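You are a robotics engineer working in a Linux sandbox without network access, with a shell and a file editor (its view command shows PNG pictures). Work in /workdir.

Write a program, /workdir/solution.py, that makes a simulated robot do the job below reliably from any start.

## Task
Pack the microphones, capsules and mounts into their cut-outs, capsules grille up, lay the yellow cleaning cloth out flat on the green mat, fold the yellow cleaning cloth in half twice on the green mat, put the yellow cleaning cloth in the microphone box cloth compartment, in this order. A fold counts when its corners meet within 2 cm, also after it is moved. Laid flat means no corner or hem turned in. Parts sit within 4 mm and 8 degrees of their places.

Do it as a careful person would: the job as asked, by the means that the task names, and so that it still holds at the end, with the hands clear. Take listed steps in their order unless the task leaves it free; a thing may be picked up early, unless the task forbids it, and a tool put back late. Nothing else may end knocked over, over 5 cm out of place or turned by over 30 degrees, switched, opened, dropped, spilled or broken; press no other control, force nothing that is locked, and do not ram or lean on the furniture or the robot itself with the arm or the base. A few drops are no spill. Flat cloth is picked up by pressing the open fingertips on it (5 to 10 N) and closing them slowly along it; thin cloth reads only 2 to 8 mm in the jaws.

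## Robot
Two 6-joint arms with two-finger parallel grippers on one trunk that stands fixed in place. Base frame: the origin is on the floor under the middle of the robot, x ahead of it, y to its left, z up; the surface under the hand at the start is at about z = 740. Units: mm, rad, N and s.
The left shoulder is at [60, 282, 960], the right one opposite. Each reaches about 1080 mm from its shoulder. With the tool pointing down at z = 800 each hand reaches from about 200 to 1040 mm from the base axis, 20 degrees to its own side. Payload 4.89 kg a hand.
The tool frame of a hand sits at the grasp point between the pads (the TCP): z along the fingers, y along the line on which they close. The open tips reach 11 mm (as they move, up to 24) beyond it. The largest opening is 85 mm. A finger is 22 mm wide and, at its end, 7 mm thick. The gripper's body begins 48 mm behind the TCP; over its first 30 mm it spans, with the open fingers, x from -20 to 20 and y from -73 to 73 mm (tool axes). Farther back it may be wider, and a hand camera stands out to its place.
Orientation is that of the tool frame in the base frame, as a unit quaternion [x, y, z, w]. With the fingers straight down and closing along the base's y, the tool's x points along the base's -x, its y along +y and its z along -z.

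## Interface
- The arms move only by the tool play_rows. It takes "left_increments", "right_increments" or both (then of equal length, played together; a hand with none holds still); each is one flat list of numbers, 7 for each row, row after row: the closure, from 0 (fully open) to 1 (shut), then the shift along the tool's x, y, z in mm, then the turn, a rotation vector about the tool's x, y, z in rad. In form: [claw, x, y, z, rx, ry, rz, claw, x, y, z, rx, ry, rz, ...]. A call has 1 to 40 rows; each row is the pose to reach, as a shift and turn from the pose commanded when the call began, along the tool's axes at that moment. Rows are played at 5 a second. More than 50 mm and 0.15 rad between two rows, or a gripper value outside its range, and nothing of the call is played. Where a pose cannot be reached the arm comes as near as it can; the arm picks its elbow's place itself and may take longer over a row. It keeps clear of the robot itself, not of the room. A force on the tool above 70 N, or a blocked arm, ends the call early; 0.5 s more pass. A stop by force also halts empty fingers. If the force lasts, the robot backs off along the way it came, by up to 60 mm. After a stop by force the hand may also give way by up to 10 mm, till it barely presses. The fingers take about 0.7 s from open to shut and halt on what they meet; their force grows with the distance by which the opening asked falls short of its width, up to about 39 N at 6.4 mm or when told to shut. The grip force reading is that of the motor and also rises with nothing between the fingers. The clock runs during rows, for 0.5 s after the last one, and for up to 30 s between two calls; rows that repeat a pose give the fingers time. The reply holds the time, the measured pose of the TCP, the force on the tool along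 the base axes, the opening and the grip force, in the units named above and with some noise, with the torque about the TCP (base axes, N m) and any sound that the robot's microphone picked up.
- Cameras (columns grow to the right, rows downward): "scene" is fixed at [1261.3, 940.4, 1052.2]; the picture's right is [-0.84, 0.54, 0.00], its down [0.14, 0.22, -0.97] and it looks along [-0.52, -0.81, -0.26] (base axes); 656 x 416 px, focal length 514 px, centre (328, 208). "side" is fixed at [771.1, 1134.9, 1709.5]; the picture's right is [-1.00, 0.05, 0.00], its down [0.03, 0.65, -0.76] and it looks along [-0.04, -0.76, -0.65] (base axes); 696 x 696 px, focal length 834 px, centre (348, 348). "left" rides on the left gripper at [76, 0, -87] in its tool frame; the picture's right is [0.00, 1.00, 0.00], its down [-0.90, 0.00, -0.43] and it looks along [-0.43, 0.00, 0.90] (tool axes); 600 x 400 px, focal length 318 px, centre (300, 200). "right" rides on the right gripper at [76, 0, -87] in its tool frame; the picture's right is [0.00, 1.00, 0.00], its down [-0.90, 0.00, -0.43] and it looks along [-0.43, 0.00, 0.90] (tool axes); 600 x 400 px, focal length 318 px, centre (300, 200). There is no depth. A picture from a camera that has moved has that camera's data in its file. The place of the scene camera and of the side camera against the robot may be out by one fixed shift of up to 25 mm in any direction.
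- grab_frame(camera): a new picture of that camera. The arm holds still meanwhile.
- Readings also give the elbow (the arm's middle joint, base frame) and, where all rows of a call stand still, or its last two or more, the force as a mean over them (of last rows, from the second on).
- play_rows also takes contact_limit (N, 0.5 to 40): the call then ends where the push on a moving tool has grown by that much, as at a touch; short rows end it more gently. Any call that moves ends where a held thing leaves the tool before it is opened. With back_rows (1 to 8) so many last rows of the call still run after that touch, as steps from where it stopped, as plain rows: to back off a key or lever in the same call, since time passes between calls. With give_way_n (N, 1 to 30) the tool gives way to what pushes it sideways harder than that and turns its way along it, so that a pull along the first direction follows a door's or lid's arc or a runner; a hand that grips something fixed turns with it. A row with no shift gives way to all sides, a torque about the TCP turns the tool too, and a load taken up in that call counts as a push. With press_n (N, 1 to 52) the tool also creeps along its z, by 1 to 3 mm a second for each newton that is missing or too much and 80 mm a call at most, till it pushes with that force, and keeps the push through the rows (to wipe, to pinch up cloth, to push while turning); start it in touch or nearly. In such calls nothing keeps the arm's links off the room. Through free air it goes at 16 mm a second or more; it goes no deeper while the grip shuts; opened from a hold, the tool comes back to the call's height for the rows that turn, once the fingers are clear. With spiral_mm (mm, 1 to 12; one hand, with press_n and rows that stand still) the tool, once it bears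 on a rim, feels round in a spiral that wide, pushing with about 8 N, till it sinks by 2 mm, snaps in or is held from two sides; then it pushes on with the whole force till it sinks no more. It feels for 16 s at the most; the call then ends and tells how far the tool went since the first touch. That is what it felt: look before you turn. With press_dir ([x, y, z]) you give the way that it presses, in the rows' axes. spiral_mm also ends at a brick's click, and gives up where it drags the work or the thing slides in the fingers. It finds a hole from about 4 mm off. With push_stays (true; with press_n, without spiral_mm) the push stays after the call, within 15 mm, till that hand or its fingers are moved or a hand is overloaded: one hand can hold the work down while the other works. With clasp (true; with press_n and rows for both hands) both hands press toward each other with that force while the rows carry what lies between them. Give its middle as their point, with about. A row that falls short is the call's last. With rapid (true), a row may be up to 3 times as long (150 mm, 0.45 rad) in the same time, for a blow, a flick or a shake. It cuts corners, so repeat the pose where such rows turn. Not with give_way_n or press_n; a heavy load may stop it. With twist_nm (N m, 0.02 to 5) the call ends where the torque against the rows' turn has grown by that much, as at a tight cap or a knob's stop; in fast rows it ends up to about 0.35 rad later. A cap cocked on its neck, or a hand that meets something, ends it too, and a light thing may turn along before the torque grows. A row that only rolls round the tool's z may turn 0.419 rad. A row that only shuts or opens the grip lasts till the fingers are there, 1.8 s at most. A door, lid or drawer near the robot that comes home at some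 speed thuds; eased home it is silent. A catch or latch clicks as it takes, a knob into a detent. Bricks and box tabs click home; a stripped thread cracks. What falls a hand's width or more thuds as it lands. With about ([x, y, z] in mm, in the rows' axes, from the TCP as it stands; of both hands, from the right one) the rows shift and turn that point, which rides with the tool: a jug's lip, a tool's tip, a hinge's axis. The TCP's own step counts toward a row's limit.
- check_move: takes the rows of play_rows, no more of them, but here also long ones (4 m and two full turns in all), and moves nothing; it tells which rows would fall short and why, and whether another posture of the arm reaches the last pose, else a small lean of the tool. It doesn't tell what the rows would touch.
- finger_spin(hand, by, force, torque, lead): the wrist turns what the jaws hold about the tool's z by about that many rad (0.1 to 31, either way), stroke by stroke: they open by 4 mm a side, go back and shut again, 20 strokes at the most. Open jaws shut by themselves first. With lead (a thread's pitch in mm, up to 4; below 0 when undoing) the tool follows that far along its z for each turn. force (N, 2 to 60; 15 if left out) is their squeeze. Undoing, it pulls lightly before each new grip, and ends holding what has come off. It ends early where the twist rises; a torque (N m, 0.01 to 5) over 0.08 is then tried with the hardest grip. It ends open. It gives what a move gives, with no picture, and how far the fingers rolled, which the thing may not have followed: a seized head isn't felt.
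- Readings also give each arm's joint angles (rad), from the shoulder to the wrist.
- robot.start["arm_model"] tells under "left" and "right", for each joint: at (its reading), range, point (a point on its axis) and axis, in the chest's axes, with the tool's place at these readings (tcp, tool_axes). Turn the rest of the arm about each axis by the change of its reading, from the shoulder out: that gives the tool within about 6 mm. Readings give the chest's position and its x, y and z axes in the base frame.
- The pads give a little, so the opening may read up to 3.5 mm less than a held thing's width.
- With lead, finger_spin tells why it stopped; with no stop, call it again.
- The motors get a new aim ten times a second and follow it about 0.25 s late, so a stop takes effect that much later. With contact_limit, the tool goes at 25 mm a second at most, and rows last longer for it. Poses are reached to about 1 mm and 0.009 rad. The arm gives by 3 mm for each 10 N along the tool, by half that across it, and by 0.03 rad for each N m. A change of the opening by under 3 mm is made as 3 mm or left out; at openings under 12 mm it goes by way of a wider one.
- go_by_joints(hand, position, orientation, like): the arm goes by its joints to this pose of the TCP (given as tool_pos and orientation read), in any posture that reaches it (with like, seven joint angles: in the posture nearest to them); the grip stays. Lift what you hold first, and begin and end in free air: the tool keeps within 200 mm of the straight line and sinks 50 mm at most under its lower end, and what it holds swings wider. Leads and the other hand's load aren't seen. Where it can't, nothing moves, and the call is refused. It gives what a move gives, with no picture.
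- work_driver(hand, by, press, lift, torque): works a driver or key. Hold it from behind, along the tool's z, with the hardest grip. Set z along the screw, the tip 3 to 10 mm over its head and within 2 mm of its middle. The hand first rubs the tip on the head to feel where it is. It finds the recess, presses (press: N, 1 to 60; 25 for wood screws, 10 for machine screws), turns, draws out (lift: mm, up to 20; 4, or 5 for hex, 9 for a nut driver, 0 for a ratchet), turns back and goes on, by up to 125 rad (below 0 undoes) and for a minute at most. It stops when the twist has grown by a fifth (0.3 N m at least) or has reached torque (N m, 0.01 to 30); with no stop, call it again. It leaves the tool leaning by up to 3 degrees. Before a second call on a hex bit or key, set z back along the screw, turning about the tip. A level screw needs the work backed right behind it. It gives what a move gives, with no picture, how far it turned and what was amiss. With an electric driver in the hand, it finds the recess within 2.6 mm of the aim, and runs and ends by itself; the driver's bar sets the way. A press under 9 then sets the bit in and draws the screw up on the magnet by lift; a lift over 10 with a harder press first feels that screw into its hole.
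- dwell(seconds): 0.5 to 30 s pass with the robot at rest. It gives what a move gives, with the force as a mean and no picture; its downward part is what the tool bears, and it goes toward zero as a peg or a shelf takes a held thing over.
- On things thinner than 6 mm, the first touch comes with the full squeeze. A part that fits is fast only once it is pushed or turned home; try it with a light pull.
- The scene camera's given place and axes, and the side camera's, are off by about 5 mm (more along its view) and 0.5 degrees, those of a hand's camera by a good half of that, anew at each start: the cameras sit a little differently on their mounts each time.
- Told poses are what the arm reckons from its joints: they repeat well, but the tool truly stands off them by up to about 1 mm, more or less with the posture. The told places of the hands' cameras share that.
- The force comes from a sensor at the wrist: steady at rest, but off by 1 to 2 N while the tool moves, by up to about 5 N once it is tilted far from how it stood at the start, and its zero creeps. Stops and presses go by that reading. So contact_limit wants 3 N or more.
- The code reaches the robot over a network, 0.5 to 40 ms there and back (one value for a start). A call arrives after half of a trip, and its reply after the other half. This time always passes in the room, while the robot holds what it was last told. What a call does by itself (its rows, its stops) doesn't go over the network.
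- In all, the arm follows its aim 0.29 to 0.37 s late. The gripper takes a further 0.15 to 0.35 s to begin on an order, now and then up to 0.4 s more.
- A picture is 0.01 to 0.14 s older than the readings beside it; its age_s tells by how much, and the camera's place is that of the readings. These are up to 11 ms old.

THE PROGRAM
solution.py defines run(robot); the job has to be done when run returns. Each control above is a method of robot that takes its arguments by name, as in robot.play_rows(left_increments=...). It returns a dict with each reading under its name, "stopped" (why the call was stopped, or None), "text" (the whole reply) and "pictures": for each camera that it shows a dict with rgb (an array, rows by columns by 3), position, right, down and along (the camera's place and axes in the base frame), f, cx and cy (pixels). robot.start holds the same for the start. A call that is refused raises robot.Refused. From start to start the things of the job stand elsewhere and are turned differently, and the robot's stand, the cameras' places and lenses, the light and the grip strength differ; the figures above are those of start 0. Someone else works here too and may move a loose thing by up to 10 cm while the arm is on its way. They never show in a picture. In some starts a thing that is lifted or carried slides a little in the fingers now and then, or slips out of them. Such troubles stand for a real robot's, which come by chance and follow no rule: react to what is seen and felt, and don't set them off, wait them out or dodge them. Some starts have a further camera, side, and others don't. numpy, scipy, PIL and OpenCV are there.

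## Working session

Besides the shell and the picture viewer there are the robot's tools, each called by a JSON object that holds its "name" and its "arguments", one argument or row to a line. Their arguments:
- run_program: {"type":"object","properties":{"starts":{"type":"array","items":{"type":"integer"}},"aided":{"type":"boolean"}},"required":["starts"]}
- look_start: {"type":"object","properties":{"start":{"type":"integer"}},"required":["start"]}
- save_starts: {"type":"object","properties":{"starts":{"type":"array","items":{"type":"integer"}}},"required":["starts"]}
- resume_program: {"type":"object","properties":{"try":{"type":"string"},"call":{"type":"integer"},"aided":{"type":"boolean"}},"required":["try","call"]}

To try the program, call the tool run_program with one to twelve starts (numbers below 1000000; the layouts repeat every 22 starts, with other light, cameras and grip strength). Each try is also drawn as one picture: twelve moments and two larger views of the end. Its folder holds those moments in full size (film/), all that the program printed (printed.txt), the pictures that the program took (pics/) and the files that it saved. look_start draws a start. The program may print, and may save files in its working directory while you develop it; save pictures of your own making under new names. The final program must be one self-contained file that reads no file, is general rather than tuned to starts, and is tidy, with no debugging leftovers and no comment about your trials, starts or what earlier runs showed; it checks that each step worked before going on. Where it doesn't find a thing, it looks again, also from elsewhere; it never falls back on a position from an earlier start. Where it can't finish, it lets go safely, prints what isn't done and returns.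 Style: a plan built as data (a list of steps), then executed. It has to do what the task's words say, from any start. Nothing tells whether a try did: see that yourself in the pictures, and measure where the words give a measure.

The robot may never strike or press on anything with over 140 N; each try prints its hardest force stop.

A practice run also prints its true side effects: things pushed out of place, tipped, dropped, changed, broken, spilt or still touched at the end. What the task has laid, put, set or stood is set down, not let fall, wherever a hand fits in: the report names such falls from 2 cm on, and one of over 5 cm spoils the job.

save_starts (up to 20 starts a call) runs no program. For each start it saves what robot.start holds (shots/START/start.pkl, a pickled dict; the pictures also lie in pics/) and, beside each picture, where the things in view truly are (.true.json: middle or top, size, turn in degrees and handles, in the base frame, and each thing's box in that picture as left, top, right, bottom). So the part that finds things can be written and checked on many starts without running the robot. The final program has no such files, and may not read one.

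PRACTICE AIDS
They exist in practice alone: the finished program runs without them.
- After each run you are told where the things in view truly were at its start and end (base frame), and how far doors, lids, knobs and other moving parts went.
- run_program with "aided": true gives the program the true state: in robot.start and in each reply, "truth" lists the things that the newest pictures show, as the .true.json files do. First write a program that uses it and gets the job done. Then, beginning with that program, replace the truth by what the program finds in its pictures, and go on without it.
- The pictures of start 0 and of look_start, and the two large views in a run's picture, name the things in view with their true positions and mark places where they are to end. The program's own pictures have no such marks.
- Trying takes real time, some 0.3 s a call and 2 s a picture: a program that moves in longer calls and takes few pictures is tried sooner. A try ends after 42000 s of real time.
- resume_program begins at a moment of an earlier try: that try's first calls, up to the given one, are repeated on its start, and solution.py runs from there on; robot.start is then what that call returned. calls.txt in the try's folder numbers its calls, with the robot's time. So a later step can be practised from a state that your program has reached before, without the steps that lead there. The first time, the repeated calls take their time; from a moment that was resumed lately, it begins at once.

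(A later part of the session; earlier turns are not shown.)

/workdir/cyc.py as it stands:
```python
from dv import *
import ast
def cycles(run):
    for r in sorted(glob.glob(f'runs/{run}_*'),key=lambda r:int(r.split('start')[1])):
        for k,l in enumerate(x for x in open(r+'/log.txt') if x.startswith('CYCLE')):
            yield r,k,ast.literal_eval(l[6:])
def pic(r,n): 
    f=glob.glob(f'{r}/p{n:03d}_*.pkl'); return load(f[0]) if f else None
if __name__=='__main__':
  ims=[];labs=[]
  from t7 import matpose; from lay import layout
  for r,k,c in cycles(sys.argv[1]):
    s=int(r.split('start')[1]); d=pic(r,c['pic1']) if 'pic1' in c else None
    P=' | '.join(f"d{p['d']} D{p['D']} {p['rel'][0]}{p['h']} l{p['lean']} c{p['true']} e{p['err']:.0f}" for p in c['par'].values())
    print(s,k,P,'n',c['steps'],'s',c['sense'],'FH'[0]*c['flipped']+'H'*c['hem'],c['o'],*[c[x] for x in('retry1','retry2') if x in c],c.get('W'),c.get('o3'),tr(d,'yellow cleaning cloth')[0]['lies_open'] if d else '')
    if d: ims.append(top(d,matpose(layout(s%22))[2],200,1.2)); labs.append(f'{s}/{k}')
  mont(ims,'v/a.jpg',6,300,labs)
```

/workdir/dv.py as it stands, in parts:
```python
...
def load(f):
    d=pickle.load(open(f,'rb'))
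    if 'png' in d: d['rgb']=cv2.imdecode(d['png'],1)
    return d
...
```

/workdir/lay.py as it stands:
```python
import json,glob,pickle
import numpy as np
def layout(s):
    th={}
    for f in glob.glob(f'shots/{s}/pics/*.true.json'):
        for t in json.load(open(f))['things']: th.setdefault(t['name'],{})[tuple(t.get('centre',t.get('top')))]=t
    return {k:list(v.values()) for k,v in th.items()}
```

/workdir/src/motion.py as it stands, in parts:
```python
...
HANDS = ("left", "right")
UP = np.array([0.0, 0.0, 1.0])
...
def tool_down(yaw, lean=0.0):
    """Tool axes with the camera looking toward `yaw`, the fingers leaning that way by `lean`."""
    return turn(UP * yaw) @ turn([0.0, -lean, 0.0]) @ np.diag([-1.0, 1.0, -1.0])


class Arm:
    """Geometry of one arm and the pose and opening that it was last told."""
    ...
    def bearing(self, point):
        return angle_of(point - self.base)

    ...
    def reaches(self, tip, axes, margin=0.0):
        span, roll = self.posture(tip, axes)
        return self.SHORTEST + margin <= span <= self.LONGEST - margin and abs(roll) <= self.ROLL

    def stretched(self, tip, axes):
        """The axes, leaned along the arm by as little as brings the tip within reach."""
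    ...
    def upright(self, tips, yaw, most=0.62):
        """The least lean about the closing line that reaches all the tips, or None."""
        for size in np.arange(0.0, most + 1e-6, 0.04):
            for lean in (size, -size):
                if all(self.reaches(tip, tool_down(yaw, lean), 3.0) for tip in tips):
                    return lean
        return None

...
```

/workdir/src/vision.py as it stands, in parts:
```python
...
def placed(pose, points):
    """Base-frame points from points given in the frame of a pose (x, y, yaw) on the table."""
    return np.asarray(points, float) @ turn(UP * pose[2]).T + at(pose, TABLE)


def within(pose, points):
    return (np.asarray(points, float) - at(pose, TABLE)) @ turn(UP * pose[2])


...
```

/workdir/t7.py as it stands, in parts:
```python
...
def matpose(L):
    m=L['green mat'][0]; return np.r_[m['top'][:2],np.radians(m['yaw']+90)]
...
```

```bash
cd /workdir && cat src/vision.py src/kit.py
```

```text
# ---------------------------------------------------------------- pictures

def project(picture, points):
    """Pixels at which the picture shows these points."""
    rel = np.asarray(points, float) - picture["position"]
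    depth = np.maximum(rel @ picture["along"], 1e-3)
    return np.stack([picture["cx"] + picture["f"] * (rel @ picture["right"]) / depth,
                     picture["cy"] + picture["f"] * (rel @ picture["down"]) / depth], -1) - 0.5


def rays(picture, pixels):
    pixels = np.asarray(pixels, float) + 0.5
    return (picture["along"] + (pixels[..., :1] - picture["cx"]) / picture["f"] * picture["right"]
            + (pixels[..., 1:] - picture["cy"]) / picture["f"] * picture["down"])


def on_level(picture, pixels, z):
    """Where the rays through these pixels meet the level z."""
    ray = rays(picture, pixels)
    return picture["position"] + ray * ((z - picture["position"][2]) / np.minimum(ray[..., 2:], -1e-3))


def remounted(picture, error):
    """The picture with its camera shifted and turned by this error of its mount."""
    axes = np.c_[picture["right"], picture["down"], picture["along"]]
    right, down, along = (axes @ turn(error[3:])).T
    return dict(picture, position=picture["position"] + axes @ error[:3], right=right, down=down, along=along)


def sample(image, pixels):
    pixels = np.asarray(pixels, np.float32)
    return cv2.remap(image, pixels[..., 0], pixels[..., 1], cv2.INTER_LINEAR, borderMode=cv2.BORDER_REPLICATE)


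def in_sight(picture, pixels, border=2.0):
    """Which of these pixels lie in the picture and are not hidden by the fingers."""
    height, width = picture["rgb"].shape[:2]
    column, row = pixels[..., 0], pixels[..., 1]
    inside = (column > border) & (column < width - 1 - border) & (row > border) & (row < height - 1 - border)
    side, down = (column - picture["cx"]) / picture["f"], (row - picture["cy"]) / picture["f"]
    if picture.get("opening", FULL_OPEN) < FULL_OPEN:
        return inside & (down < 0.04)
    return inside & ((down < 0.125) | (abs(side) < 0.31))


def placed(pose, points):
    """Base-frame points from points given in the frame of a pose (x, y, yaw) on the table."""
    return np.asarray(points, float) @ turn(UP * pose[2]).T + at(pose, TABLE)


def within(pose, points):
    return (np.asarray(points, float) - at(pose, TABLE)) @ turn(UP * pose[2])


class Chart:
    """A picture redrawn as seen from straight above, true to scale at one height over the table."""

    def __init__(self, picture, pose, half, height=0.0, scale=2.0):
        self.pose, self.half, self.height, self.scale = pose, half, height, scale
        count = int(round(2 * half / scale)) + 1
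        self.points = self.point(np.dstack(np.meshgrid(np.arange(count), np.arange(count))))
        pixels = project(picture, self.points)
        self.seen = in_sight(picture, pixels)
        self.rgb = sample(picture["rgb"].astype(np.float32), pixels)
        self.hue = self.rgb / (self.rgb.sum(2, keepdims=True) + 10.0)

    def point(self, cells):
        flat = np.asarray(cells, float) * self.scale - self.half
        return placed(self.pose, np.concatenate([flat, np.full_like(flat[..., :1], self.height)], -1))

    def cell(self, points):
        return (within(self.pose, points)[..., :2] + self.half) / self.scale

    def shows(self, colour):
        red, green, blue = np.moveaxis(self.hue, 2, 0)
        return self.seen & {
            "blue": (blue - red > 0.09) & (blue - green > 0.03),
            "green": (green - red > 0.05) & (green - blue > 0.04),
            "yellow": (green - blue > 0.19) & (red > green),
            "wood": (red - blue > 0.09) & (green - blue > 0.025) & (green - blue < 0.17) & (red - green < 0.17),
            "grey": (abs(red - blue) < 0.08) & (abs(green - (red + blue) / 2) < 0.03),
        }[colour]


def match(picture, around, half, height, colours, pattern):
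    """The pose round this point at which the pattern's weights, one layer for each colour, suit the picture best."""
    scale, reach = 5.0, 56
    chart = Chart(picture, np.r_[around[:2], 0.0], half + scale * reach, height, scale)
    layers = [chart.shows(colour).astype(np.float32) for colour in colours]
    grid = np.dstack(np.meshgrid(*[np.arange(-reach, reach + 1) * scale] * 2))
    best, pose = 0.45, None
    for yaw in np.radians(np.arange(0, 360, 4)):
        weights = np.float32(pattern(*np.moveaxis(grid @ turn(UP * yaw)[:2, :2], 2, 0)))
        score = sum(cv2.matchTemplate(layer, weight, cv2.TM_CCORR) for layer, weight in zip(layers, weights))
        _, top, _, cell = cv2.minMaxLoc(score / np.maximum(weights, 0).sum())
        if top > best:
            best, pose = top, np.r_[chart.point(np.add(cell, reach))[:2], yaw]
    return pose


def blobs(mask, least):
    """The connected parts of the mask with at least so many cells, largest first."""
    labels, _ = ndimage.label(mask)
    sizes = np.bincount(labels.ravel())[1:]
    return [labels == index + 1 for index in np.argsort(-sizes) if sizes[index] >= least]


# ---------------------------------------------------------------- outlines

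SHADES = {"red": (1, 0, 0), "less red": (-1, 0, 0), "blue": (0, 0, 1), "warm": (0.5, 0, -0.5), "cool": (-0.7, 0, 0.7)}


def side(start, end, count, heights, shade):
    """Points of a straight edge with the outside to its right.

    Each is (x, y, normal x, normal y, height seen from outside, height seen from inside, shade),
    where the shade is the mix of colours that is stronger on the outside.
    """
    normal = np.cross(unit(at(np.subtract(end, start), 0)), UP)[:2]
    return [(*point, *normal, *heights, *SHADES[shade]) for point in np.linspace(start, end, count)]


def rectangle(middle, half, inset, spacing, heights, shade):
    points = []
    for quarter in range(4):
        out, along = heading(quarter * np.pi / 2)[:2], heading((quarter + 1) * np.pi / 2)[:2]
        reach = abs(along) @ half - inset
        centre = np.add(middle, out * (abs(out) @ half))
        count = int(np.clip(2 * reach / spacing, 5, 12))
        points += side(centre - along * reach, centre + along * reach, count, heights, shade)
    return points


def circle(middle, radius, heights, shade, sense=1.0):
    normals = [heading(angle)[:2] for angle in np.arange(16) * np.pi / 8]
    return [(*(middle + radius * n), *(sense * n), *heights, *SHADES[shade]) for n in normals]


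def find_edges(picture, outline, pose, reach):
    """For each point of the outline, the strongest fitting edge within `reach` pixels."""
    normals = np.c_[outline[:, 2:4], np.zeros(len(outline))]
    outside = ((within(pose, picture["position"])[:2] - outline[:, :2]) * outline[:, 2:4]).sum(1) > 0
    points = np.c_[outline[:, :2], np.where(outside, outline[:, 4], outline[:, 5])]
    pixels = project(picture, placed(pose, points))
    along = project(picture, placed(pose, points + np.cross(UP, normals))) - pixels
    along /= np.linalg.norm(along, axis=1, keepdims=True)
    across = along[:, ::-1] * [-1, 1]
    across *= np.sign(((project(picture, placed(pose, points + normals)) - pixels) * across).sum(1))[:, None]
    offsets = np.arange(-reach - 1, reach + 1.01, 0.5)
    line = pixels[:, None] + offsets[:, None] * across[:, None]
    rgb = picture["rgb"].astype(np.float32)
    colours = sum(sample(rgb, line + shift * along[:, None]) for shift in (-1.5, 0, 1.5)) / 3
    profile = (colours * outline[:, None, 6:]).sum(2)
    rise = profile[:, 2:] - profile[:, :-2]
    peak = np.clip(rise.argmax(1), 1, rise.shape[1] - 2)
    before, top, after = (rise[np.arange(len(peak)), peak + shift] for shift in (-1, 0, 1))
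    offset = offsets[peak + 1] + 0.25 * (before - after) / np.minimum(before - 2 * top + after, -1e-6)
    visible = in_sight(picture, pixels, reach + 3)
    found = visible & (top >= np.maximum(np.maximum(before, after), 0.045 * colours.mean((1, 2)) + 0.5))
    return points[found], (pixels + offset[:, None] * across)[found], across[found], visible.sum()


def tamed(misses):
    """Residuals in which the outliers count for little."""
    return np.sign(misses) * np.sqrt(np.log1p(misses ** 2))


def fit_outline(pictures, outline, pose, reaches=(6, 3, 2), calibrate=False):
    """Pose of an outline that suits the pictures, the share of it confirmed, and the camera's error."""
    spread = np.array([20, 20, 0.3] + [2.0, 2.0, 4.0, 0.003, 0.003, 0.003] * calibrate)
    guess = np.r_[pose[:3], np.zeros(6 * calibrate)]
    value = guess

    def views(value):
        return [remounted(picture, value[3:]) for picture in pictures] if calibrate else pictures

    def misses(value, edges):
        return np.concatenate([((project(view, placed(value, points)) - pixels) * across).sum(1)
                               for view, (points, pixels, across, _) in zip(views(value), edges)])

    for reach in reaches:
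        edges = [find_edges(view, outline, value, reach) for view in views(value)]
        value = optimize.least_squares(lambda v: np.r_[tamed(misses(v, edges) / (0.2 * reach)), (v - guess) / spread],
                                       value, x_scale=spread).x
    share = (abs(misses(value, edges)) < 1.0).sum() / max(sum(edge[3] for edge in edges), 12)
    return value[:3], share, value[3:]


# ---------------------------------------------------------------- the box and its parts

FLOOR, FOAM, RIM = 8.0, 18.0, 28.0            # heights over the table
BOX_HALF, INNER_HALF = (125.0, 170.0), (119.0, 164.0)
DIVIDER, COMPARTMENT = -40.5, 63.0            # along the box's y
CUT_OUTS = {                                  # x, y, and the yaw of the part's long side
    "microphone": [(-45.4, -78.5, 0.0), (-45.4, -128.5, 0.0)],
    "capsule": [(45.8, -78.5, 0.0), (45.8, -128.5, 0.0)],
    "mount": [(90.8, -73.5, np.pi / 2), (90.8, -133.5, np.pi / 2)],
}
SIZES = {"microphone": (120.0, 20.0, 20.0), "capsule": (21.0, 21.0, 28.0), "mount": (32.0, 20.0, 33.0)}


def box_outline():
    points = rectangle((0, -103.4), (118.5, 60.1), 18, 12, (RIM, FOAM), "warm")
    points += rectangle((0, 62.8), (118.5, 100.8), 18, 12, (RIM, FLOOR), "warm")
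    for x, y, _ in CUT_OUTS["microphone"]:
        points += rectangle((x, y), (61.0, 11.1), 3, 8, (FOAM, FOAM), "red")
    for x, y, _ in CUT_OUTS["capsule"]:
        points += circle((x, y), 10.8, (FOAM, FOAM), "red")
    for x, y, _ in CUT_OUTS["mount"]:
        points += rectangle((x, y), (10.4, 16.5), 3, 8, (FOAM, FOAM), "red")
    return np.array(points)


def find_box(picture, around, half):
    """Rough pose of the box from its blue, grey and wooden areas, or None."""
    def pattern(x, y):
        inner = (abs(x) < INNER_HALF[0]) & (abs(y) < INNER_HALF[1])
        rim = (abs(x) < BOX_HALF[0] + 12) & (abs(y) < BOX_HALF[1] + 12) & ~inner
        return [(inner & (y > DIVIDER)) - 2.0 * rim, (inner & (y < DIVIDER)) - 2.0 * rim, 3.0 * (inner & (abs(y - DIVIDER) < 4))]

    return match(picture, around, half, FOAM, ("blue", "grey", "wood"), pattern)


Part = namedtuple("Part", "kind pose level")


def top_outline(kind, level):
    """The edges of a part's top that show on any ground: grille, stud, or the two ends."""
    top = (level + SIZES[kind][2],) * 2
    if kind == "capsule":
        return np.array(circle((0, 0), 8.6, top, "red"))
    if kind == "mount":
        return np.array(circle((0, 0), 4.8, top, "less red"))
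    return np.array(side((59.5, -3), (59.5, 3), 6, top, "less red") + side((-59.5, 3), (-59.5, -3), 6, top, "less red"))


def level_at(box, point):
    """Height over the table of what a part stands on at this point."""
    x, y, _ = within(box, point)
    if abs(x) > BOX_HALF[0] or abs(y) > BOX_HALF[1]:
        return 0.0
    sunk = any(np.hypot(x - cut[0], y - cut[1]) < 6 for cuts in CUT_OUTS.values() for cut in cuts)
    return FLOOR if sunk or y > DIVIDER else FOAM


def peaks(score, least, apart):
    rows, columns = np.nonzero((score > least) & (score == ndimage.maximum_filter(score, apart)))
    return sorted(zip(columns, rows), key=lambda cell: -score[cell[::-1]])[:6]


def rings(light):
    """Cells round which the bright ring of a capsule shows."""
    x, y = np.meshgrid(*[np.arange(-14, 15)] * 2)
    radius, sector = np.hypot(x, y), np.floor(np.arctan2(y, x) * 4 / np.pi) % 8
    steps = []
    for index in range(8):
        bands = [(sector == index) & (abs(radius - middle) < 0.9) for middle in (9.6, 5.5, 13.0)]
        ring, inside, outside = (cv2.filter2D(light, -1, (band / band.sum()).astype(np.float32)) for band in bands)
        steps.append(ring - np.maximum(inside, outside))
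    return peaks(np.sort(steps, axis=0)[1:4].mean(0), 0.3, 11)


def studs(light, chart, compartment):
    """Cells at which the stud of a mount shows: a bright spot that is brass, or sits on black amid the blue."""
    red, green, blue = np.moveaxis(cv2.blur(chart.hue, (3, 3)), 2, 0)
    brass = (green - blue > 0.07 + 0.8 * (red - green)) & (green - blue > 0.13) & (red > green) & (light > 1.2)
    black = compartment & (abs(blue - red) < 0.07) & (light < 0.9)
    brassy, on_black, dark = (ndimage.uniform_filter(mask.astype(float), size)
                              for mask, size in ((brass, 15), (black, 31), ((light < 1.25) & chart.seen, 25)))
    glow = ndimage.gaussian_filter(np.minimum(light, 2.2) + brass, 3.0)
    return peaks(glow * ((brassy > 0.02) | (on_black > 0.15)) * (dark > 0.5), 1.4, 21)


def mount_pose(picture, middle, level, on_blue):
    """The pose round this stud at which the base's edges and the bright ends of the cross-bolt show best."""
    base = np.array(rectangle((0, 0), (15.8, 9.8), 2, 3, (level + 0.5, level + 13.5), "cool" if on_blue else "blue"))
    red = cv2.blur(picture["rgb"][..., 0].astype(np.float32), (5, 5))
    poses, edges, bolts = [np.r_[middle[:2], yaw] for yaw in np.arange(24) * np.pi / 24], [], []
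    for pose in poses:
        points, pixels, _, _ = find_edges(picture, base, pose, 3)
        edges.append((np.linalg.norm(project(picture, placed(pose, points)) - pixels, axis=1) < 1.5).sum())
        bolts.append(sample(red, project(picture, placed(pose, [[[0, -8, level + 23], [0, 8, level + 23]]]))).min())
    pose = poses[np.argmax(np.array(edges) + (4.0 if on_blue else 30.0) * np.array(bolts) / max(max(bolts), 1.0))]
    return fit_outline([picture], np.r_[top_outline("mount", level), base], pose, (3, 2))[0] if on_blue else pose


def find_parts(picture, box):
    """The parts that the picture shows standing, or for a microphone lying, in or beside the box."""
    chart = Chart(picture, box, 290.0, FLOOR + 24.0, 1.0)
    local = within(box, chart.points)
    inner = chart.seen & (abs(local[..., :2]) < INNER_HALF).all(2)
    if inner.sum() < 1000:
        return []
    light = (chart.rgb[..., 0] / np.median(chart.rgb[..., :2][inner]) * chart.seen).astype(np.float32)
    guesses = []
    metal = (light > 1.3) & (abs(chart.hue[..., 0] - chart.hue[..., 2] - 0.035) < 0.09)
    metal = ndimage.binary_opening(ndimage.binary_closing(metal, np.ones((4, 4))), np.ones((4, 4)))
    for blob in blobs(metal, 600):
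        cell, size, degrees = cv2.minAreaRect(cv2.findNonZero(blob.astype(np.uint8)))
        if 100 < max(size) < 145 and min(size) < 32:
            guesses.append(("microphone", cell, box[2] + np.radians(degrees + 90 * (size[1] > size[0]))))
    guesses += [("capsule", cell, 0.0) for cell in rings(light)]
    guesses += [("mount", cell, 0.0) for cell in studs(light, chart, inner & (local[..., 1] > DIVIDER + 10))]
    parts = []
    for kind, cell, yaw in guesses:
        pixel = project(picture, chart.point(cell))
        level = level_at(box, on_level(picture, pixel, TABLE + FLOOR + SIZES[kind][2]))
        middle = on_level(picture, pixel, TABLE + level + SIZES[kind][2] - 5.0 * (kind == "microphone"))
        if any(clearance(middle, part.pose, np.divide(SIZES[part.kind][:2], 2)) < 6 for part in parts):
            continue
        pose, share, _ = fit_outline([picture], top_outline(kind, level), np.r_[middle[:2], yaw], (5, 3, 2))
        if kind == "microphone":
            pose = np.r_[(middle + heading(yaw) * (heading(yaw) @ at(pose - middle, 0)))[:2], yaw]
        if share > {"microphone": 0.45, "capsule": 0.8, "mount": 0.3}[kind]:
            if kind == "mount":
                pose = mount_pose(picture, pose, level, level == FLOOR and within(box, middle)[1] > DIVIDER)
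            parts.append(Part(kind, pose, level))
    return parts


def clearance(points, pose, half):
    """Distance of the points from a rectangle, negative inside."""
    excess = abs(within(pose, points)[..., :2]) - half
    return np.linalg.norm(np.maximum(excess, 0), axis=-1) + np.minimum(excess.max(-1), 0)
```

```bash
cd /workdir && python3 -c "
from lay import layout
import json
L=layout(0)
for k,v in L.items():
    if 'cloth' in k or 'mat' in k or 'box' in k: print(k,json.dumps(v)[:1500])
"; python3 cyc.py 012 | cut -c1-220; nproc; free -g
```

```text
microphone box [{"name": "microphone box", "centre": [550.0, 83.0, 754.0], "size": [250.0, 340.0, 28.0], "yaw": -49.0, "tilt": 0, "foot_top_z": [740.0, 768.0], "box": [0, 0, 302, 269]}]
yellow cleaning cloth [{"name": "yellow cleaning cloth", "centre": [1033.0, 566.0, 756.0], "corners": [[937.0, 633.0, 752.0], [1016.0, 436.0, 741.0], [1102.0, 509.0, 752.0], [1080.0, 676.0, 742.0]], "top_z": 797.0, "own_corners": [[1016.0, 436.0, 741.0], [1052.0, 541.0, 742.0], [1080.0, 676.0, 742.0], [947.0, 553.0, 742.0]], "lies_open": 0.31, "box": [383, 374, 473, 400]}]
green mat [{"name": "green mat", "top": [845.0, 279.0, 740.0], "size": [400.0, 370.0], "yaw": -135.0}]
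microphone box cloth compartment [{"name": "microphone box cloth compartment", "top": [598.0, 124.0, 748.0], "size": [234.0, 198.0], "yaw": -49.0}]
0 0 d-5 D20 s2.5 l11 c0 e4 | d-29 D15 p5 l0 c3 e1 n 1 s -1 FH [0.0, 0.8] (['left'], [2.0]) 284 [2.0, 0.8] 0.96
0 1 d-43 D15 s5 l0 c0 e1 | d0 D20 s5 l0 c3 e7 n 1 s -1 H [1.5, 0.8] 281 [1.2, 0.8] 0.98
0 2 d-4 D11 p5 l0 c3 e6 | d1 D15 p2.5 l0 c2 e3 n 1 s -1 H [0.0, 0.0] (['left', 'right'], [1.5, 0.0]) (['right'], [2.0]) 263 [0.8, 2.0] 0.97
0 3 d-43 D11 s2.5 l0 c3 e7 | d44 D20 p2.5 l0 c2 e3 n 3 s -1 H [1.2, 0.0] (['right'], [2.0]) 281 [1.2, 2.0] 0.98
0 4 d-2 D15 p5 l0 c3 e4 | d42 D11 s5 l0 c2 e2 n 1 s -1 H [0.0, 0.0] (['left', 'right'], [0.0, 1.5]) (['left'], [2.0]) 270 [2.0, 1.5] 0.91
2 0 d-19 D11 p2.5 l0 c2 e1 | d-35 D15 s2.5 l2 c0 e9 n 3 s -1 F [0.0, 0.0] (['left', 'right'], [2.0, 1.6]) 340 [2.0, 1.6] 0.46
2 1 d-39 D20 s5 l0 c2 e3 | d21 D15 p5 l7 c0 e2 n 3 s -1  [0.0, 1.6] (['left'], [2.0]) 368 [2.3, 1.2] 0.5
2 2 d46 D11 s5 l0 c2 e6 | d26 D20 s2.5 l7 c0 e2 n 1 s -1  [0.0, 1.2] (['left'], [0.0]) (['left'], [2.0]) 401 [2.0, 1.2] 0.47
2 3 d-1 D15 s2.5 l0 c2 e17 | d46 D20 s2.5 l5 c0 e5 n 3 s -1  [0.0, 0.0] (['left', 'right'], [2.3, 0.0]) (['right'], [1.6]) 389 [2.3, 1.6] 0.49
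2 4 d-46 D20 p5 l0 c2 e4 | d46 D11 p5 l0 c0 e2 n 3 s -1  [0.0, 1.6] (['left'], [0.0]) (['left'], [1.6]) 406 [1.6, 1.6] 0.46
7 0 d-13 D15 s2.5 l9 c0 e3 | d5 D11 p2.5 l0 c3 e6 n 3 s -1 FH [0.0, 0.0] (['left', 'right'], [2.0, 1.5]) 264 [2.0, 1.5] 0.92
7 1 d0 D15 p2.5 l0 c1 e4 | d-5 D15 s2.5 l0 c2 e4 n 3 s 1 H [0.0, 0.0] (['left', 'right'], [2.0, 1.5]) 258 [2.0, 1.5] 0.94
7 2 d1 D20 s5 l14 c1 e9 | d-9 D20 p2.5 l0 c2 e17 n 3 s 1 H [1.5, 0.4] 274 [1.5, 0.4] 
9 0 d-46 D20 p2.5 l0 c3 e3 | d46 D20 s2.5 l-7 c0 e5 n 3 s -1  [1.2, 0.0] (['right'], [1.6]) 267 [1.2, 2.1] 0.86
14 0 d-5 D15 p5 l0 c1 e2 | d46 D15 s2.5 l0 c2 e2 n 1 s -1 H [0.0, 0.0] (['left', 'right'], [1.9, 1.6]) 274 [1.9, 1.9] 0.96
15 0 d46 D11 p5 l0 c2 e2 | d-46 D20 p2.5 l0 c3 e3 n 3 s -1 F [0.0, 1.6] (['left'], [0.0]) (['left'], [0.0]) None None 
15 1 d46 D11 s2.5 l0 c2 e5 | d-46 D20 p2.5 l0 c3 e4 n 1 s -1 F [0.0, 1.2] (['left'], [0.0]) (['left'], [0.0]) None None 
15 2 d25 D20 s5 l0 c2 e4 | d-46 D11 p2.5 l0 c3 e5 n 3 s -1 F [0.0, 1.2] (['left'], [0.0]) (['left'], [1.6]) 261 [1.6, 1.2] 0.89
15 3 d-43 D20 p2.5 l0 c3 e4 | d19 D11 s5 l0 c0 e2 n 1 s -1 H [1.6, 0.0] (['right'], [0.0]) (['right'], [2.3]) 278 [1.6, 2.3] 0.95
15 4 d5 D20 p2.5 l0 c2 e6 | d1 D11 s2.5 l0 c1 e2 n 3 s -1 FH [0.0, 0.0] (['left', 'right'], [1.6, 1.6]) 262 [1.6, 1.6] 0.97
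2
               total        used        free      shared  buff/cache   available
Mem:               3           0           3           0           0           3
Swap:              0           0           0
```

View /workdir/v/a.jpg

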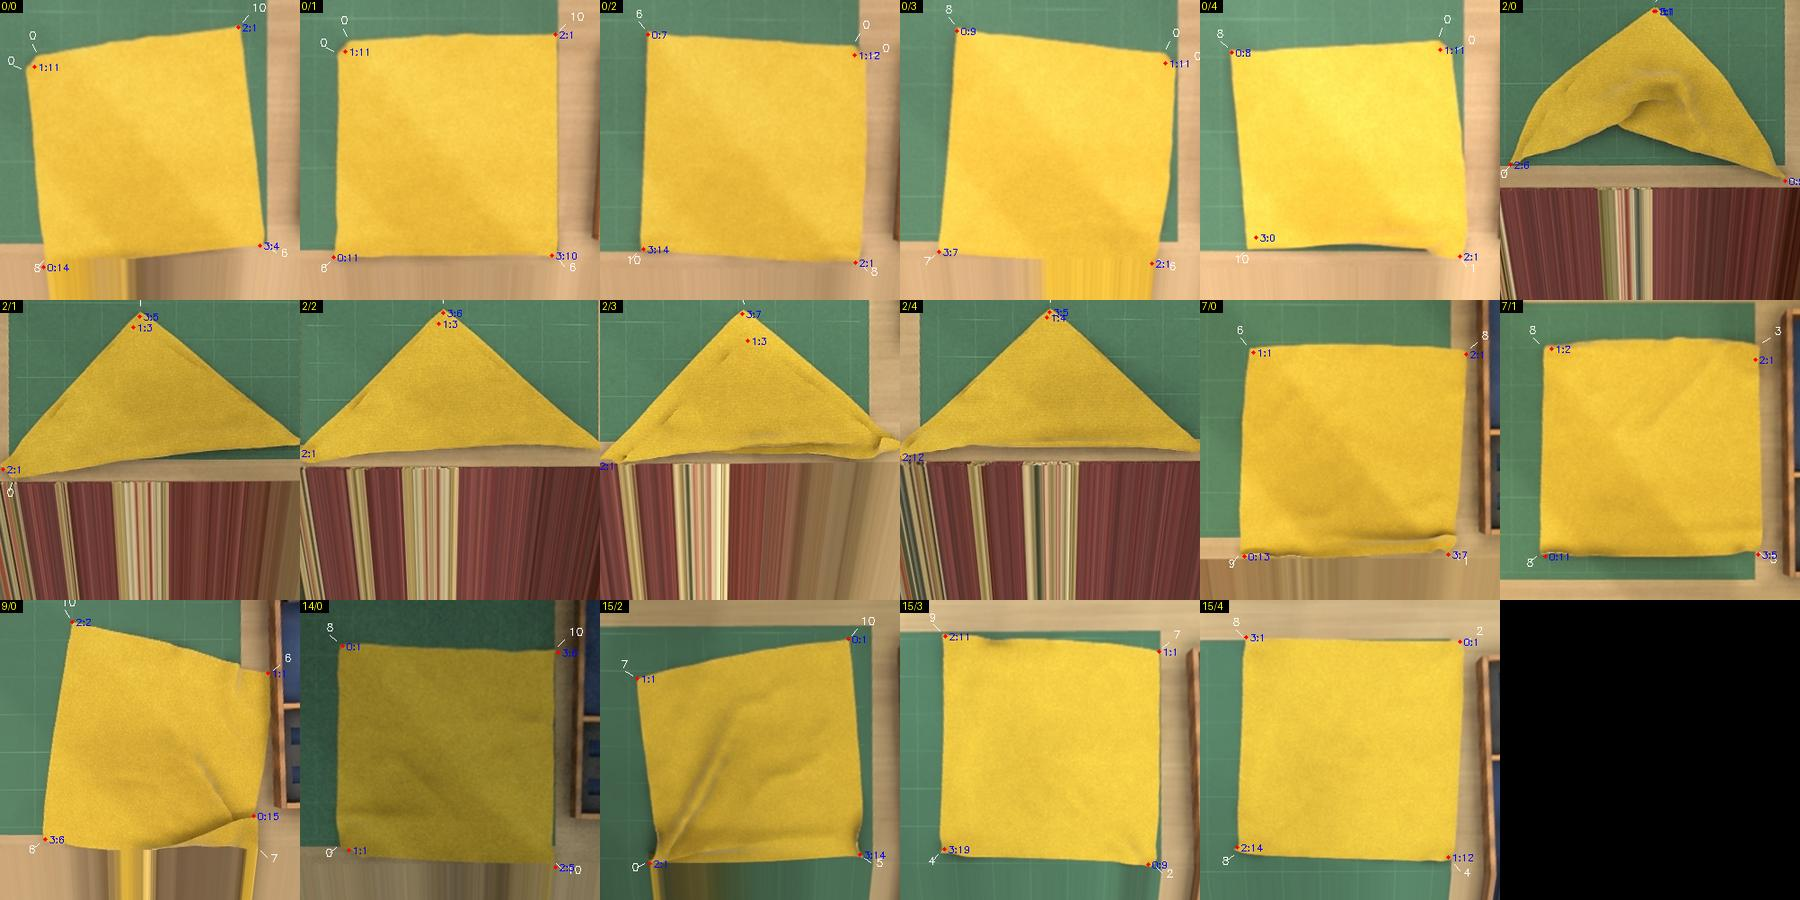

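```bash
cd /workdir && for r in runs/012_*; do echo $r; grep -E "^(FETCH|parking|Halt|[A-Za-z]*Error)" $r/log.txt | cut -c1-120; done; cat mont.py lay.py t7.py | head -60
```

```text
runs/012_start0
parking [ -54.9 -423. ] [-42.4 -63.7] 0.0 76.48529270389176
FETCH [-122.1  266.8    1. ] 0.4019652394916859 [ 0. 90.]
runs/012_start10
parking [ 160.5 -355.1] [ -53.3 -116.5] 40.0 346.25444533699397
runs/012_start14
parking [  22.  -346.5] [-74.4 -74.1] 60.00000000000001 463.57636615265017
FETCH [-46.5 253.7   1. ] 0.3430491747210927 [ 20.6 -90. ]
FETCH [ 13.8 230.6   1. ] 0.3907102926387894 [11.5 90. ]
FETCH [-90.3 282.5   1. ] 0.006351312310823828 [ 13.8 -90. ]
runs/012_start15
parking [ -11.8 -367.5] [-105.1  -89.9] 29.999999999999993 244.93933114257837
runs/012_start17
parking [ -45.2 -416.3] [-127.4 -169.6] 0.0 212.1320343559643
FETCH [-76.7 279.3   1. ] 0.3461305269828849 [ 18.3 -97.5]
FETCH [-76.  264.2   1. ] 0.3785679369390007 [  13.8 -105. ]
FETCH [-29.1 256.8   1. ] 0.6533054314436205 [11.5 90. ]
FETCH [-74.3 257.3   1. ] 0.4716244841516011 [  13.8 -105. ]
FETCH [-83.3 252.5   1. ] 0.46060715882454856 [  9.2 -97.5]
FETCH [-91.3 249.6   1. ] 0.4235159748817568 [  2.3 -90. ]
FETCH [-98.9 243.8   1. ] 0.6543037046373339 [  0. -90.]
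FETCH [-106.1  238.7    1. ] 0.5777137370051342 [  0. -90.]
FETCH [-115.   234.2    1. ] 0.5141378492143395 [  0. -90.]
FETCH [-74.9 215.1   1. ] 0.7815188943400049 [ 0. 90.]
runs/012_start2
parking [ 115.6 -363.6] [ -74.1 -116.8] -20.000000000000004 240.50578454083586
FETCH [-39.2 209.7   1. ] 0.4897819760002364 [  6.9 -97.5]
runs/012_start20
parking [ 102.8 -363.3] [-31.8 -31.8] 10.000000000000002 85.60940039082499
FETCH [ 35.5 176.9   1. ] 0.1856345274262835 [ 9.2 90. ]
FETCH [  7.5 171.3   1. ] 0.6178861701270586 [ 4.6 90. ]
FETCH [  6.6 168.6   1. ] 0.5987398991110129 [ 2.3 90. ]
FETCH [-49.9 169.6   1. ] 0.3775589029248349 [ 0. 90.]
FETCH [-50.3 162.6   1. ] 0.4598485316125171 [ 0. 90.]
FETCH [-46.4 156.3   1. ] 0.45034568920400236 [ 0. 90.]
FETCH [-43.4 146.4   1. ] 0.4154809371309974 [ 0. 90.]
FETCH [-39.1 140.7   1. ] 0.5119472533204623 [ 0. 90.]
FETCH [-37.2 133.2   1. ] 0.3863374500601111 [ 0. 90.]
FETCH [ 20.2 160.9   1. ] 0.5646819135691014 [ 4.6 90. ]
runs/012_start7
parking [  -5.8 -359.7] [-95.4 -95.5] 59.999999999999986 381.6903567859761
FETCH [-70.2 174.7   1. ] 0.08287477723396044 [ 0. 90.]
FETCH [-146.3  353.2    1. ] 0.3599214805991691 [ 16. -90.]
FETCH [-141.7  363.5    1. ] 0.5710153508891062 [ 18.3 -90. ]
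FETCH [-138.7  374.4    1. ] 0.6862226063627798 [ 25.2 -90. ]
FETCH [-63.6 166.9   1. ] 0.1490388192032498 [ 0. 90.]
FETCH [-58.6 158.4   1. ] 0.20269913741107617 [ 0. 90.]
FETCH [-55.6 149.7   1. ] 0.26157421790470614 [ 0. 90.]
runs/012_start9
parking [  26.4 -364.9] [-106.1  -21.3] -49.99999999999999 305.1994634633526
FETCH [ 49.8 202.1   1. ] 0.6577202486492362 [16. 90.]
FETCH [-19.1 205.7   1. ] 0.21221491511656534 [ 6.9 90. ]
FETCH [ 30.8 202.5   1. ] 0.7938840998572406 [13.8 90. ]
FETCH [ 32.1 206.2   1. ] 0.3360375357919716 [13.8 90. ]
import sys
from PIL import Image, ImageDraw
def mont(files,out,cols,w,labels=None):
    ims=[Image.open(f).convert('RGB') if isinstance(f,str) else Image.fromarray(f) for f in files]
    ims=[i.resize((w,int(i.height*w/i.width)),Image.LANCZOS) for i in ims]
    h=max(i.height for i in ims)
    rows=(len(ims)+cols-1)//cols
    M=Image.new('RGB',(cols*w,rows*h))
    for k,i in enumerate(ims):
        d=ImageDraw.Draw(i); 
        lab=labels[k] if labels else (files[k][-40:] if isinstance(files[k],str) else str(k))
        d.rectangle((0,0,6*len(lab)+4,12),fill=(0,0,0)); d.text((2,0),lab,fill=(255,255,0))
        M.paste(i,((k%cols)*w,(k//cols)*h))
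    M.save(out)
if __name__=='__main__':
    mont(sys.argv[4:],sys.argv[1],int(sys.argv[2]),int(sys.argv[3]))
import json,glob,pickle
import numpy as np
def layout(s):
    th={}
    for f in glob.glob(f'shots/{s}/pics/*.true.json'):
        for t in json.load(open(f))['things']: th.setdefault(t['name'],{})[tuple(t.get('centre',t.get('top')))]=t
    return {k:list(v.values()) for k,v in th.items()}
from dv import *
from lay import layout
def matpose(L):
    m=L['green mat'][0]; return np.r_[m['top'][:2],np.radians(m['yaw']+90)]
if __name__=='__main__':
  g=np.dstack(np.meshgrid(np.arange(-500,900,10.),np.arange(-900,500,10.),[0.])).reshape(-1,3) if 0 else np.array([(x,y,0) for x in np.arange(-400,800,10.) for y in np.arange(-800,300,10.)])
  for s in range(22):
    L=layout(s); mat=matpose(L); b=L['microphone box'][0]
    bp=np.r_[within(mat,b['centre'])[:2],np.radians(b['yaw'])-mat[2]]
    leads=np.array([within(mat,t.get('centre',t.get('top')))[:2] for k in L if 'jack' in k for t in L[k]])
    x,y=g[:,0],g[:,1]
    obst=g[((x>90)&(x<300)&(y>-625)&(y<-505))|(x>605)]
    off=g[(x<-220)|(y<-655)]
    zone=g[((x<135)&(y>-220))|((x<-20)&(y>-240))]
    res=[]
    for rots in ([0],np.radians([0,-10,10,-20,20,-30,30,-45,45])):
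        c=sorted([(np.hypot(dx,dy)+200*abs(r),dx,dy,r) for dx in range(-300,450,15) for dy in range(-330,200,15) for r in rots])
        for cost,dx,dy,r in c:
            p=bp+[dx,dy,r]
            cs=placed(p,[(i*125,j*170,0) for i in(-1,0,1) for j in(-1,-.5,0,.5,1)])
            if ((cs[:,0]<135)&(cs[:,1]>-220)).any() or (cs[:,0]<-250).any() or (cs[:,1]<-685).any(): continue
            if clearance(zone,p,BOX_HALF).min()<0: continue
            if all(clearance(obst,bp+np.array([dx,dy,r])*k,BOX_HALF).min()>12 for k in (1,.66,.33)): res.append((dx,dy,round(np.degrees(r)))); break
        else: res.append(None)
    print(s,bp[:2].round(),round(np.degrees(wrap(bp[2]))),res,leads.min(0).round(),leads.max(0).round())
```

```bash
cd /workdir && cat > t11.py <<'E'
from dv import *
from lay import layout
from t7 import matpose
for s in range(22):
    st=pickle.load(open(f'shots/{s}/start.pkl','rb')); mat=matpose(layout(s)); A={h:Arm(h,st) for h in HANDS}
    def lean(h,x,y,cl):
        tip=placed(mat,[x,y,0]); r=[A[h].upright([tip,tip+UP*40],mat[2]+np.radians(cl)+sd,0.8) for sd in (np.pi/2,-np.pi/2)]
        r=[abs(v) for v in r if v is not None]; return '%2.0f'%np.degrees(min(r)) if r else '--'
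    def free(h,x,y):
        tip=placed(mat,[x,y,3]); ax=A[h].stretched(tip,tool_down(A[h].bearing(tip))); return '%2.0f'%np.degrees(np.arccos(-ax[2,2])) if A[h].reaches(tip,ax) else '--'
    print(s,within(mat,A['left'].base)[:2].round(),within(mat,A['right'].base)[:2].round(),'BL',[lean('left',80,72,c) for c in (0,-20,-45,90,45)],'BR',[lean('right',80,-178,c) for c in (0,-45,90)],'FR',lean('right',-175,-178,0),'FL',lean('left',-175,72,0),'f2 pinch',lean('right',-65,-178,90),lean('left',-170,-178,90),'rel',free('right',-65,-70),free('right',-65,-40),free('left',-170,-70))
E
python3 t11.py
```

```text
0 [-655. -455.] [  -61. -1049.] BL [' 0', ' 0', ' 0', ' 0', ' 0'] BR [' 0', ' 0', ' 0'] FR  0 FL  0 f2 pinch  0  0 rel 15 22  0
1 [-605. -506.] [  -11. -1099.] BL [' 0', ' 0', ' 0', ' 0', ' 0'] BR [' 5', ' 7', '--'] FR  7 FL  0 f2 pinch --  0 rel 29 41 nan
2 [-605. -506.] [  -11. -1100.] BL [' 0', ' 0', ' 0', ' 0', ' 0'] BR [' 5', ' 7', '--'] FR  7 FL  0 f2 pinch --  0 rel 29 41  0
3 [-605. -506.] [  -11. -1100.] BL [' 0', ' 0', ' 0', ' 0', ' 0'] BR [' 5', ' 7', '--'] FR  7 FL  0 f2 pinch --  0 rel 29 41  0
4 [-655. -455.] [  -61. -1049.] BL [' 0', ' 0', ' 0', ' 0', ' 0'] BR [' 0', ' 0', ' 0'] FR  0 FL  0 f2 pinch  0  0 rel 15 22  0
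5 [-655. -455.] [  -61. -1049.] BL [' 0', ' 0', ' 0', ' 0', ' 0'] BR [' 0', ' 0', ' 0'] FR  0 FL  0 f2 pinch  0  0 rel 15 22  0
6 [-655. -455.] [  -61. -1049.] BL [' 0', ' 0', ' 0', ' 0', ' 0'] BR [' 0', ' 0', ' 0'] FR  0 FL  0 f2 pinch  0  0 rel 15 22  0
7 [-655. -455.] [  -61. -1049.] BL [' 0', ' 0', ' 0', ' 0', ' 0'] BR [' 0', ' 0', ' 0'] FR  0 FL  0 f2 pinch  0  0 rel 15 22  0
8 [-655. -455.] [  -61. -1049.] BL [' 0', ' 0', ' 0', ' 0', ' 0'] BR [' 0', ' 0', ' 0'] FR  0 FL  0 f2 pinch  0  0 rel 15 22  0
9 [-605. -506.] [  -11. -1100.] BL [' 0', ' 0', ' 0', ' 0', ' 0'] BR [' 5', ' 7', '--'] FR  7 FL  0 f2 pinch --  0 rel 29 41  0
10 [-655. -505.] [  -61. -1099.] BL [' 9', ' 7', ' 7', ' 9', '--'] BR [' 7', ' 7', '--'] FR  5 FL  0 f2 pinch --  0 rel 28 40  0
11 [-605. -506.] [  -11. -1100.] BL [' 0', ' 0', ' 0', ' 0', ' 0'] BR [' 5', ' 7', '--'] FR  7 FL  0 f2 pinch --  0 rel 29 41  0
12 [-605. -505.] [  -11. -1099.] BL [' 0', ' 0', ' 0', ' 0', ' 0'] BR [' 5', ' 7', '--'] FR  7 FL  0 f2 pinch --  0 rel 29 40  0
13 [-605. -506.] [  -11. -1100.] BL [' 0', ' 0', ' 0', ' 0', ' 0'] BR [' 5', ' 7', '--'] FR  7 FL  0 f2 pinch --  0 rel 29 41  0
14 [-655. -456.] [  -61. -1049.] BL [' 0', ' 0', ' 0', ' 0', ' 0'] BR [' 0', ' 0', ' 0'] FR  0 FL  0 f2 pinch  0  0 rel 15 22  0
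15 [-340.  225.] [-340. -615.] BL [' 0', ' 0', ' 0', ' 0', ' 0'] BR [' 0', ' 0', ' 0'] FR  0 FL 23 f2 pinch  0  0 rel  0  0  0
16 [-655. -455.] [  -61. -1049.] BL [' 0', ' 0', ' 0', ' 0', ' 0'] BR [' 0', ' 0', ' 0'] FR  0 FL  0 f2 pinch  0  0 rel 15 22  0
17 [-655. -455.] [  -61. -1049.] BL [' 0', ' 0', ' 0', ' 0', ' 0'] BR [' 0', ' 0', ' 0'] FR  0 FL  0 f2 pinch  0  0 rel 15 22  0
18 [-605. -506.] [  -11. -1100.] BL [' 0', ' 0', ' 0', ' 0', ' 0'] BR [' 5', ' 7', '--'] FR  7 FL  0 f2 pinch --  0 rel 29 41  0
19 [-605. -506.] [  -11. -1100.] BL [' 0', ' 0', ' 0', ' 0', ' 0'] BR [' 5', ' 7', '--'] FR  7 FL  0 f2 pinch --  0 rel 29 41  0
20 [-705. -405.] [-111. -999.] BL [' 5', ' 5', ' 2', ' 5', '11'] BR [' 0', ' 0', ' 0'] FR  0 FL  0 f2 pinch  0  0 rel  3 10  0
21 [-655. -456.] [  -61. -1049.] BL [' 0', ' 0', ' 0', ' 0', ' 0'] BR [' 0', ' 0', ' 0'] FR  0 FL  0 f2 pinch  0  0 rel 15 22  0/workdir/t11.py:10: RuntimeWarning: invalid value encountered in arccos
  tip=placed(mat,[x,y,3]); ax=A[h].stretched(tip,tool_down(A[h].bearing(tip))); return '%2.0f'%np.degrees(np.arccos(-ax[2,2])) if A[h].reaches(tip,ax) else '--'
```

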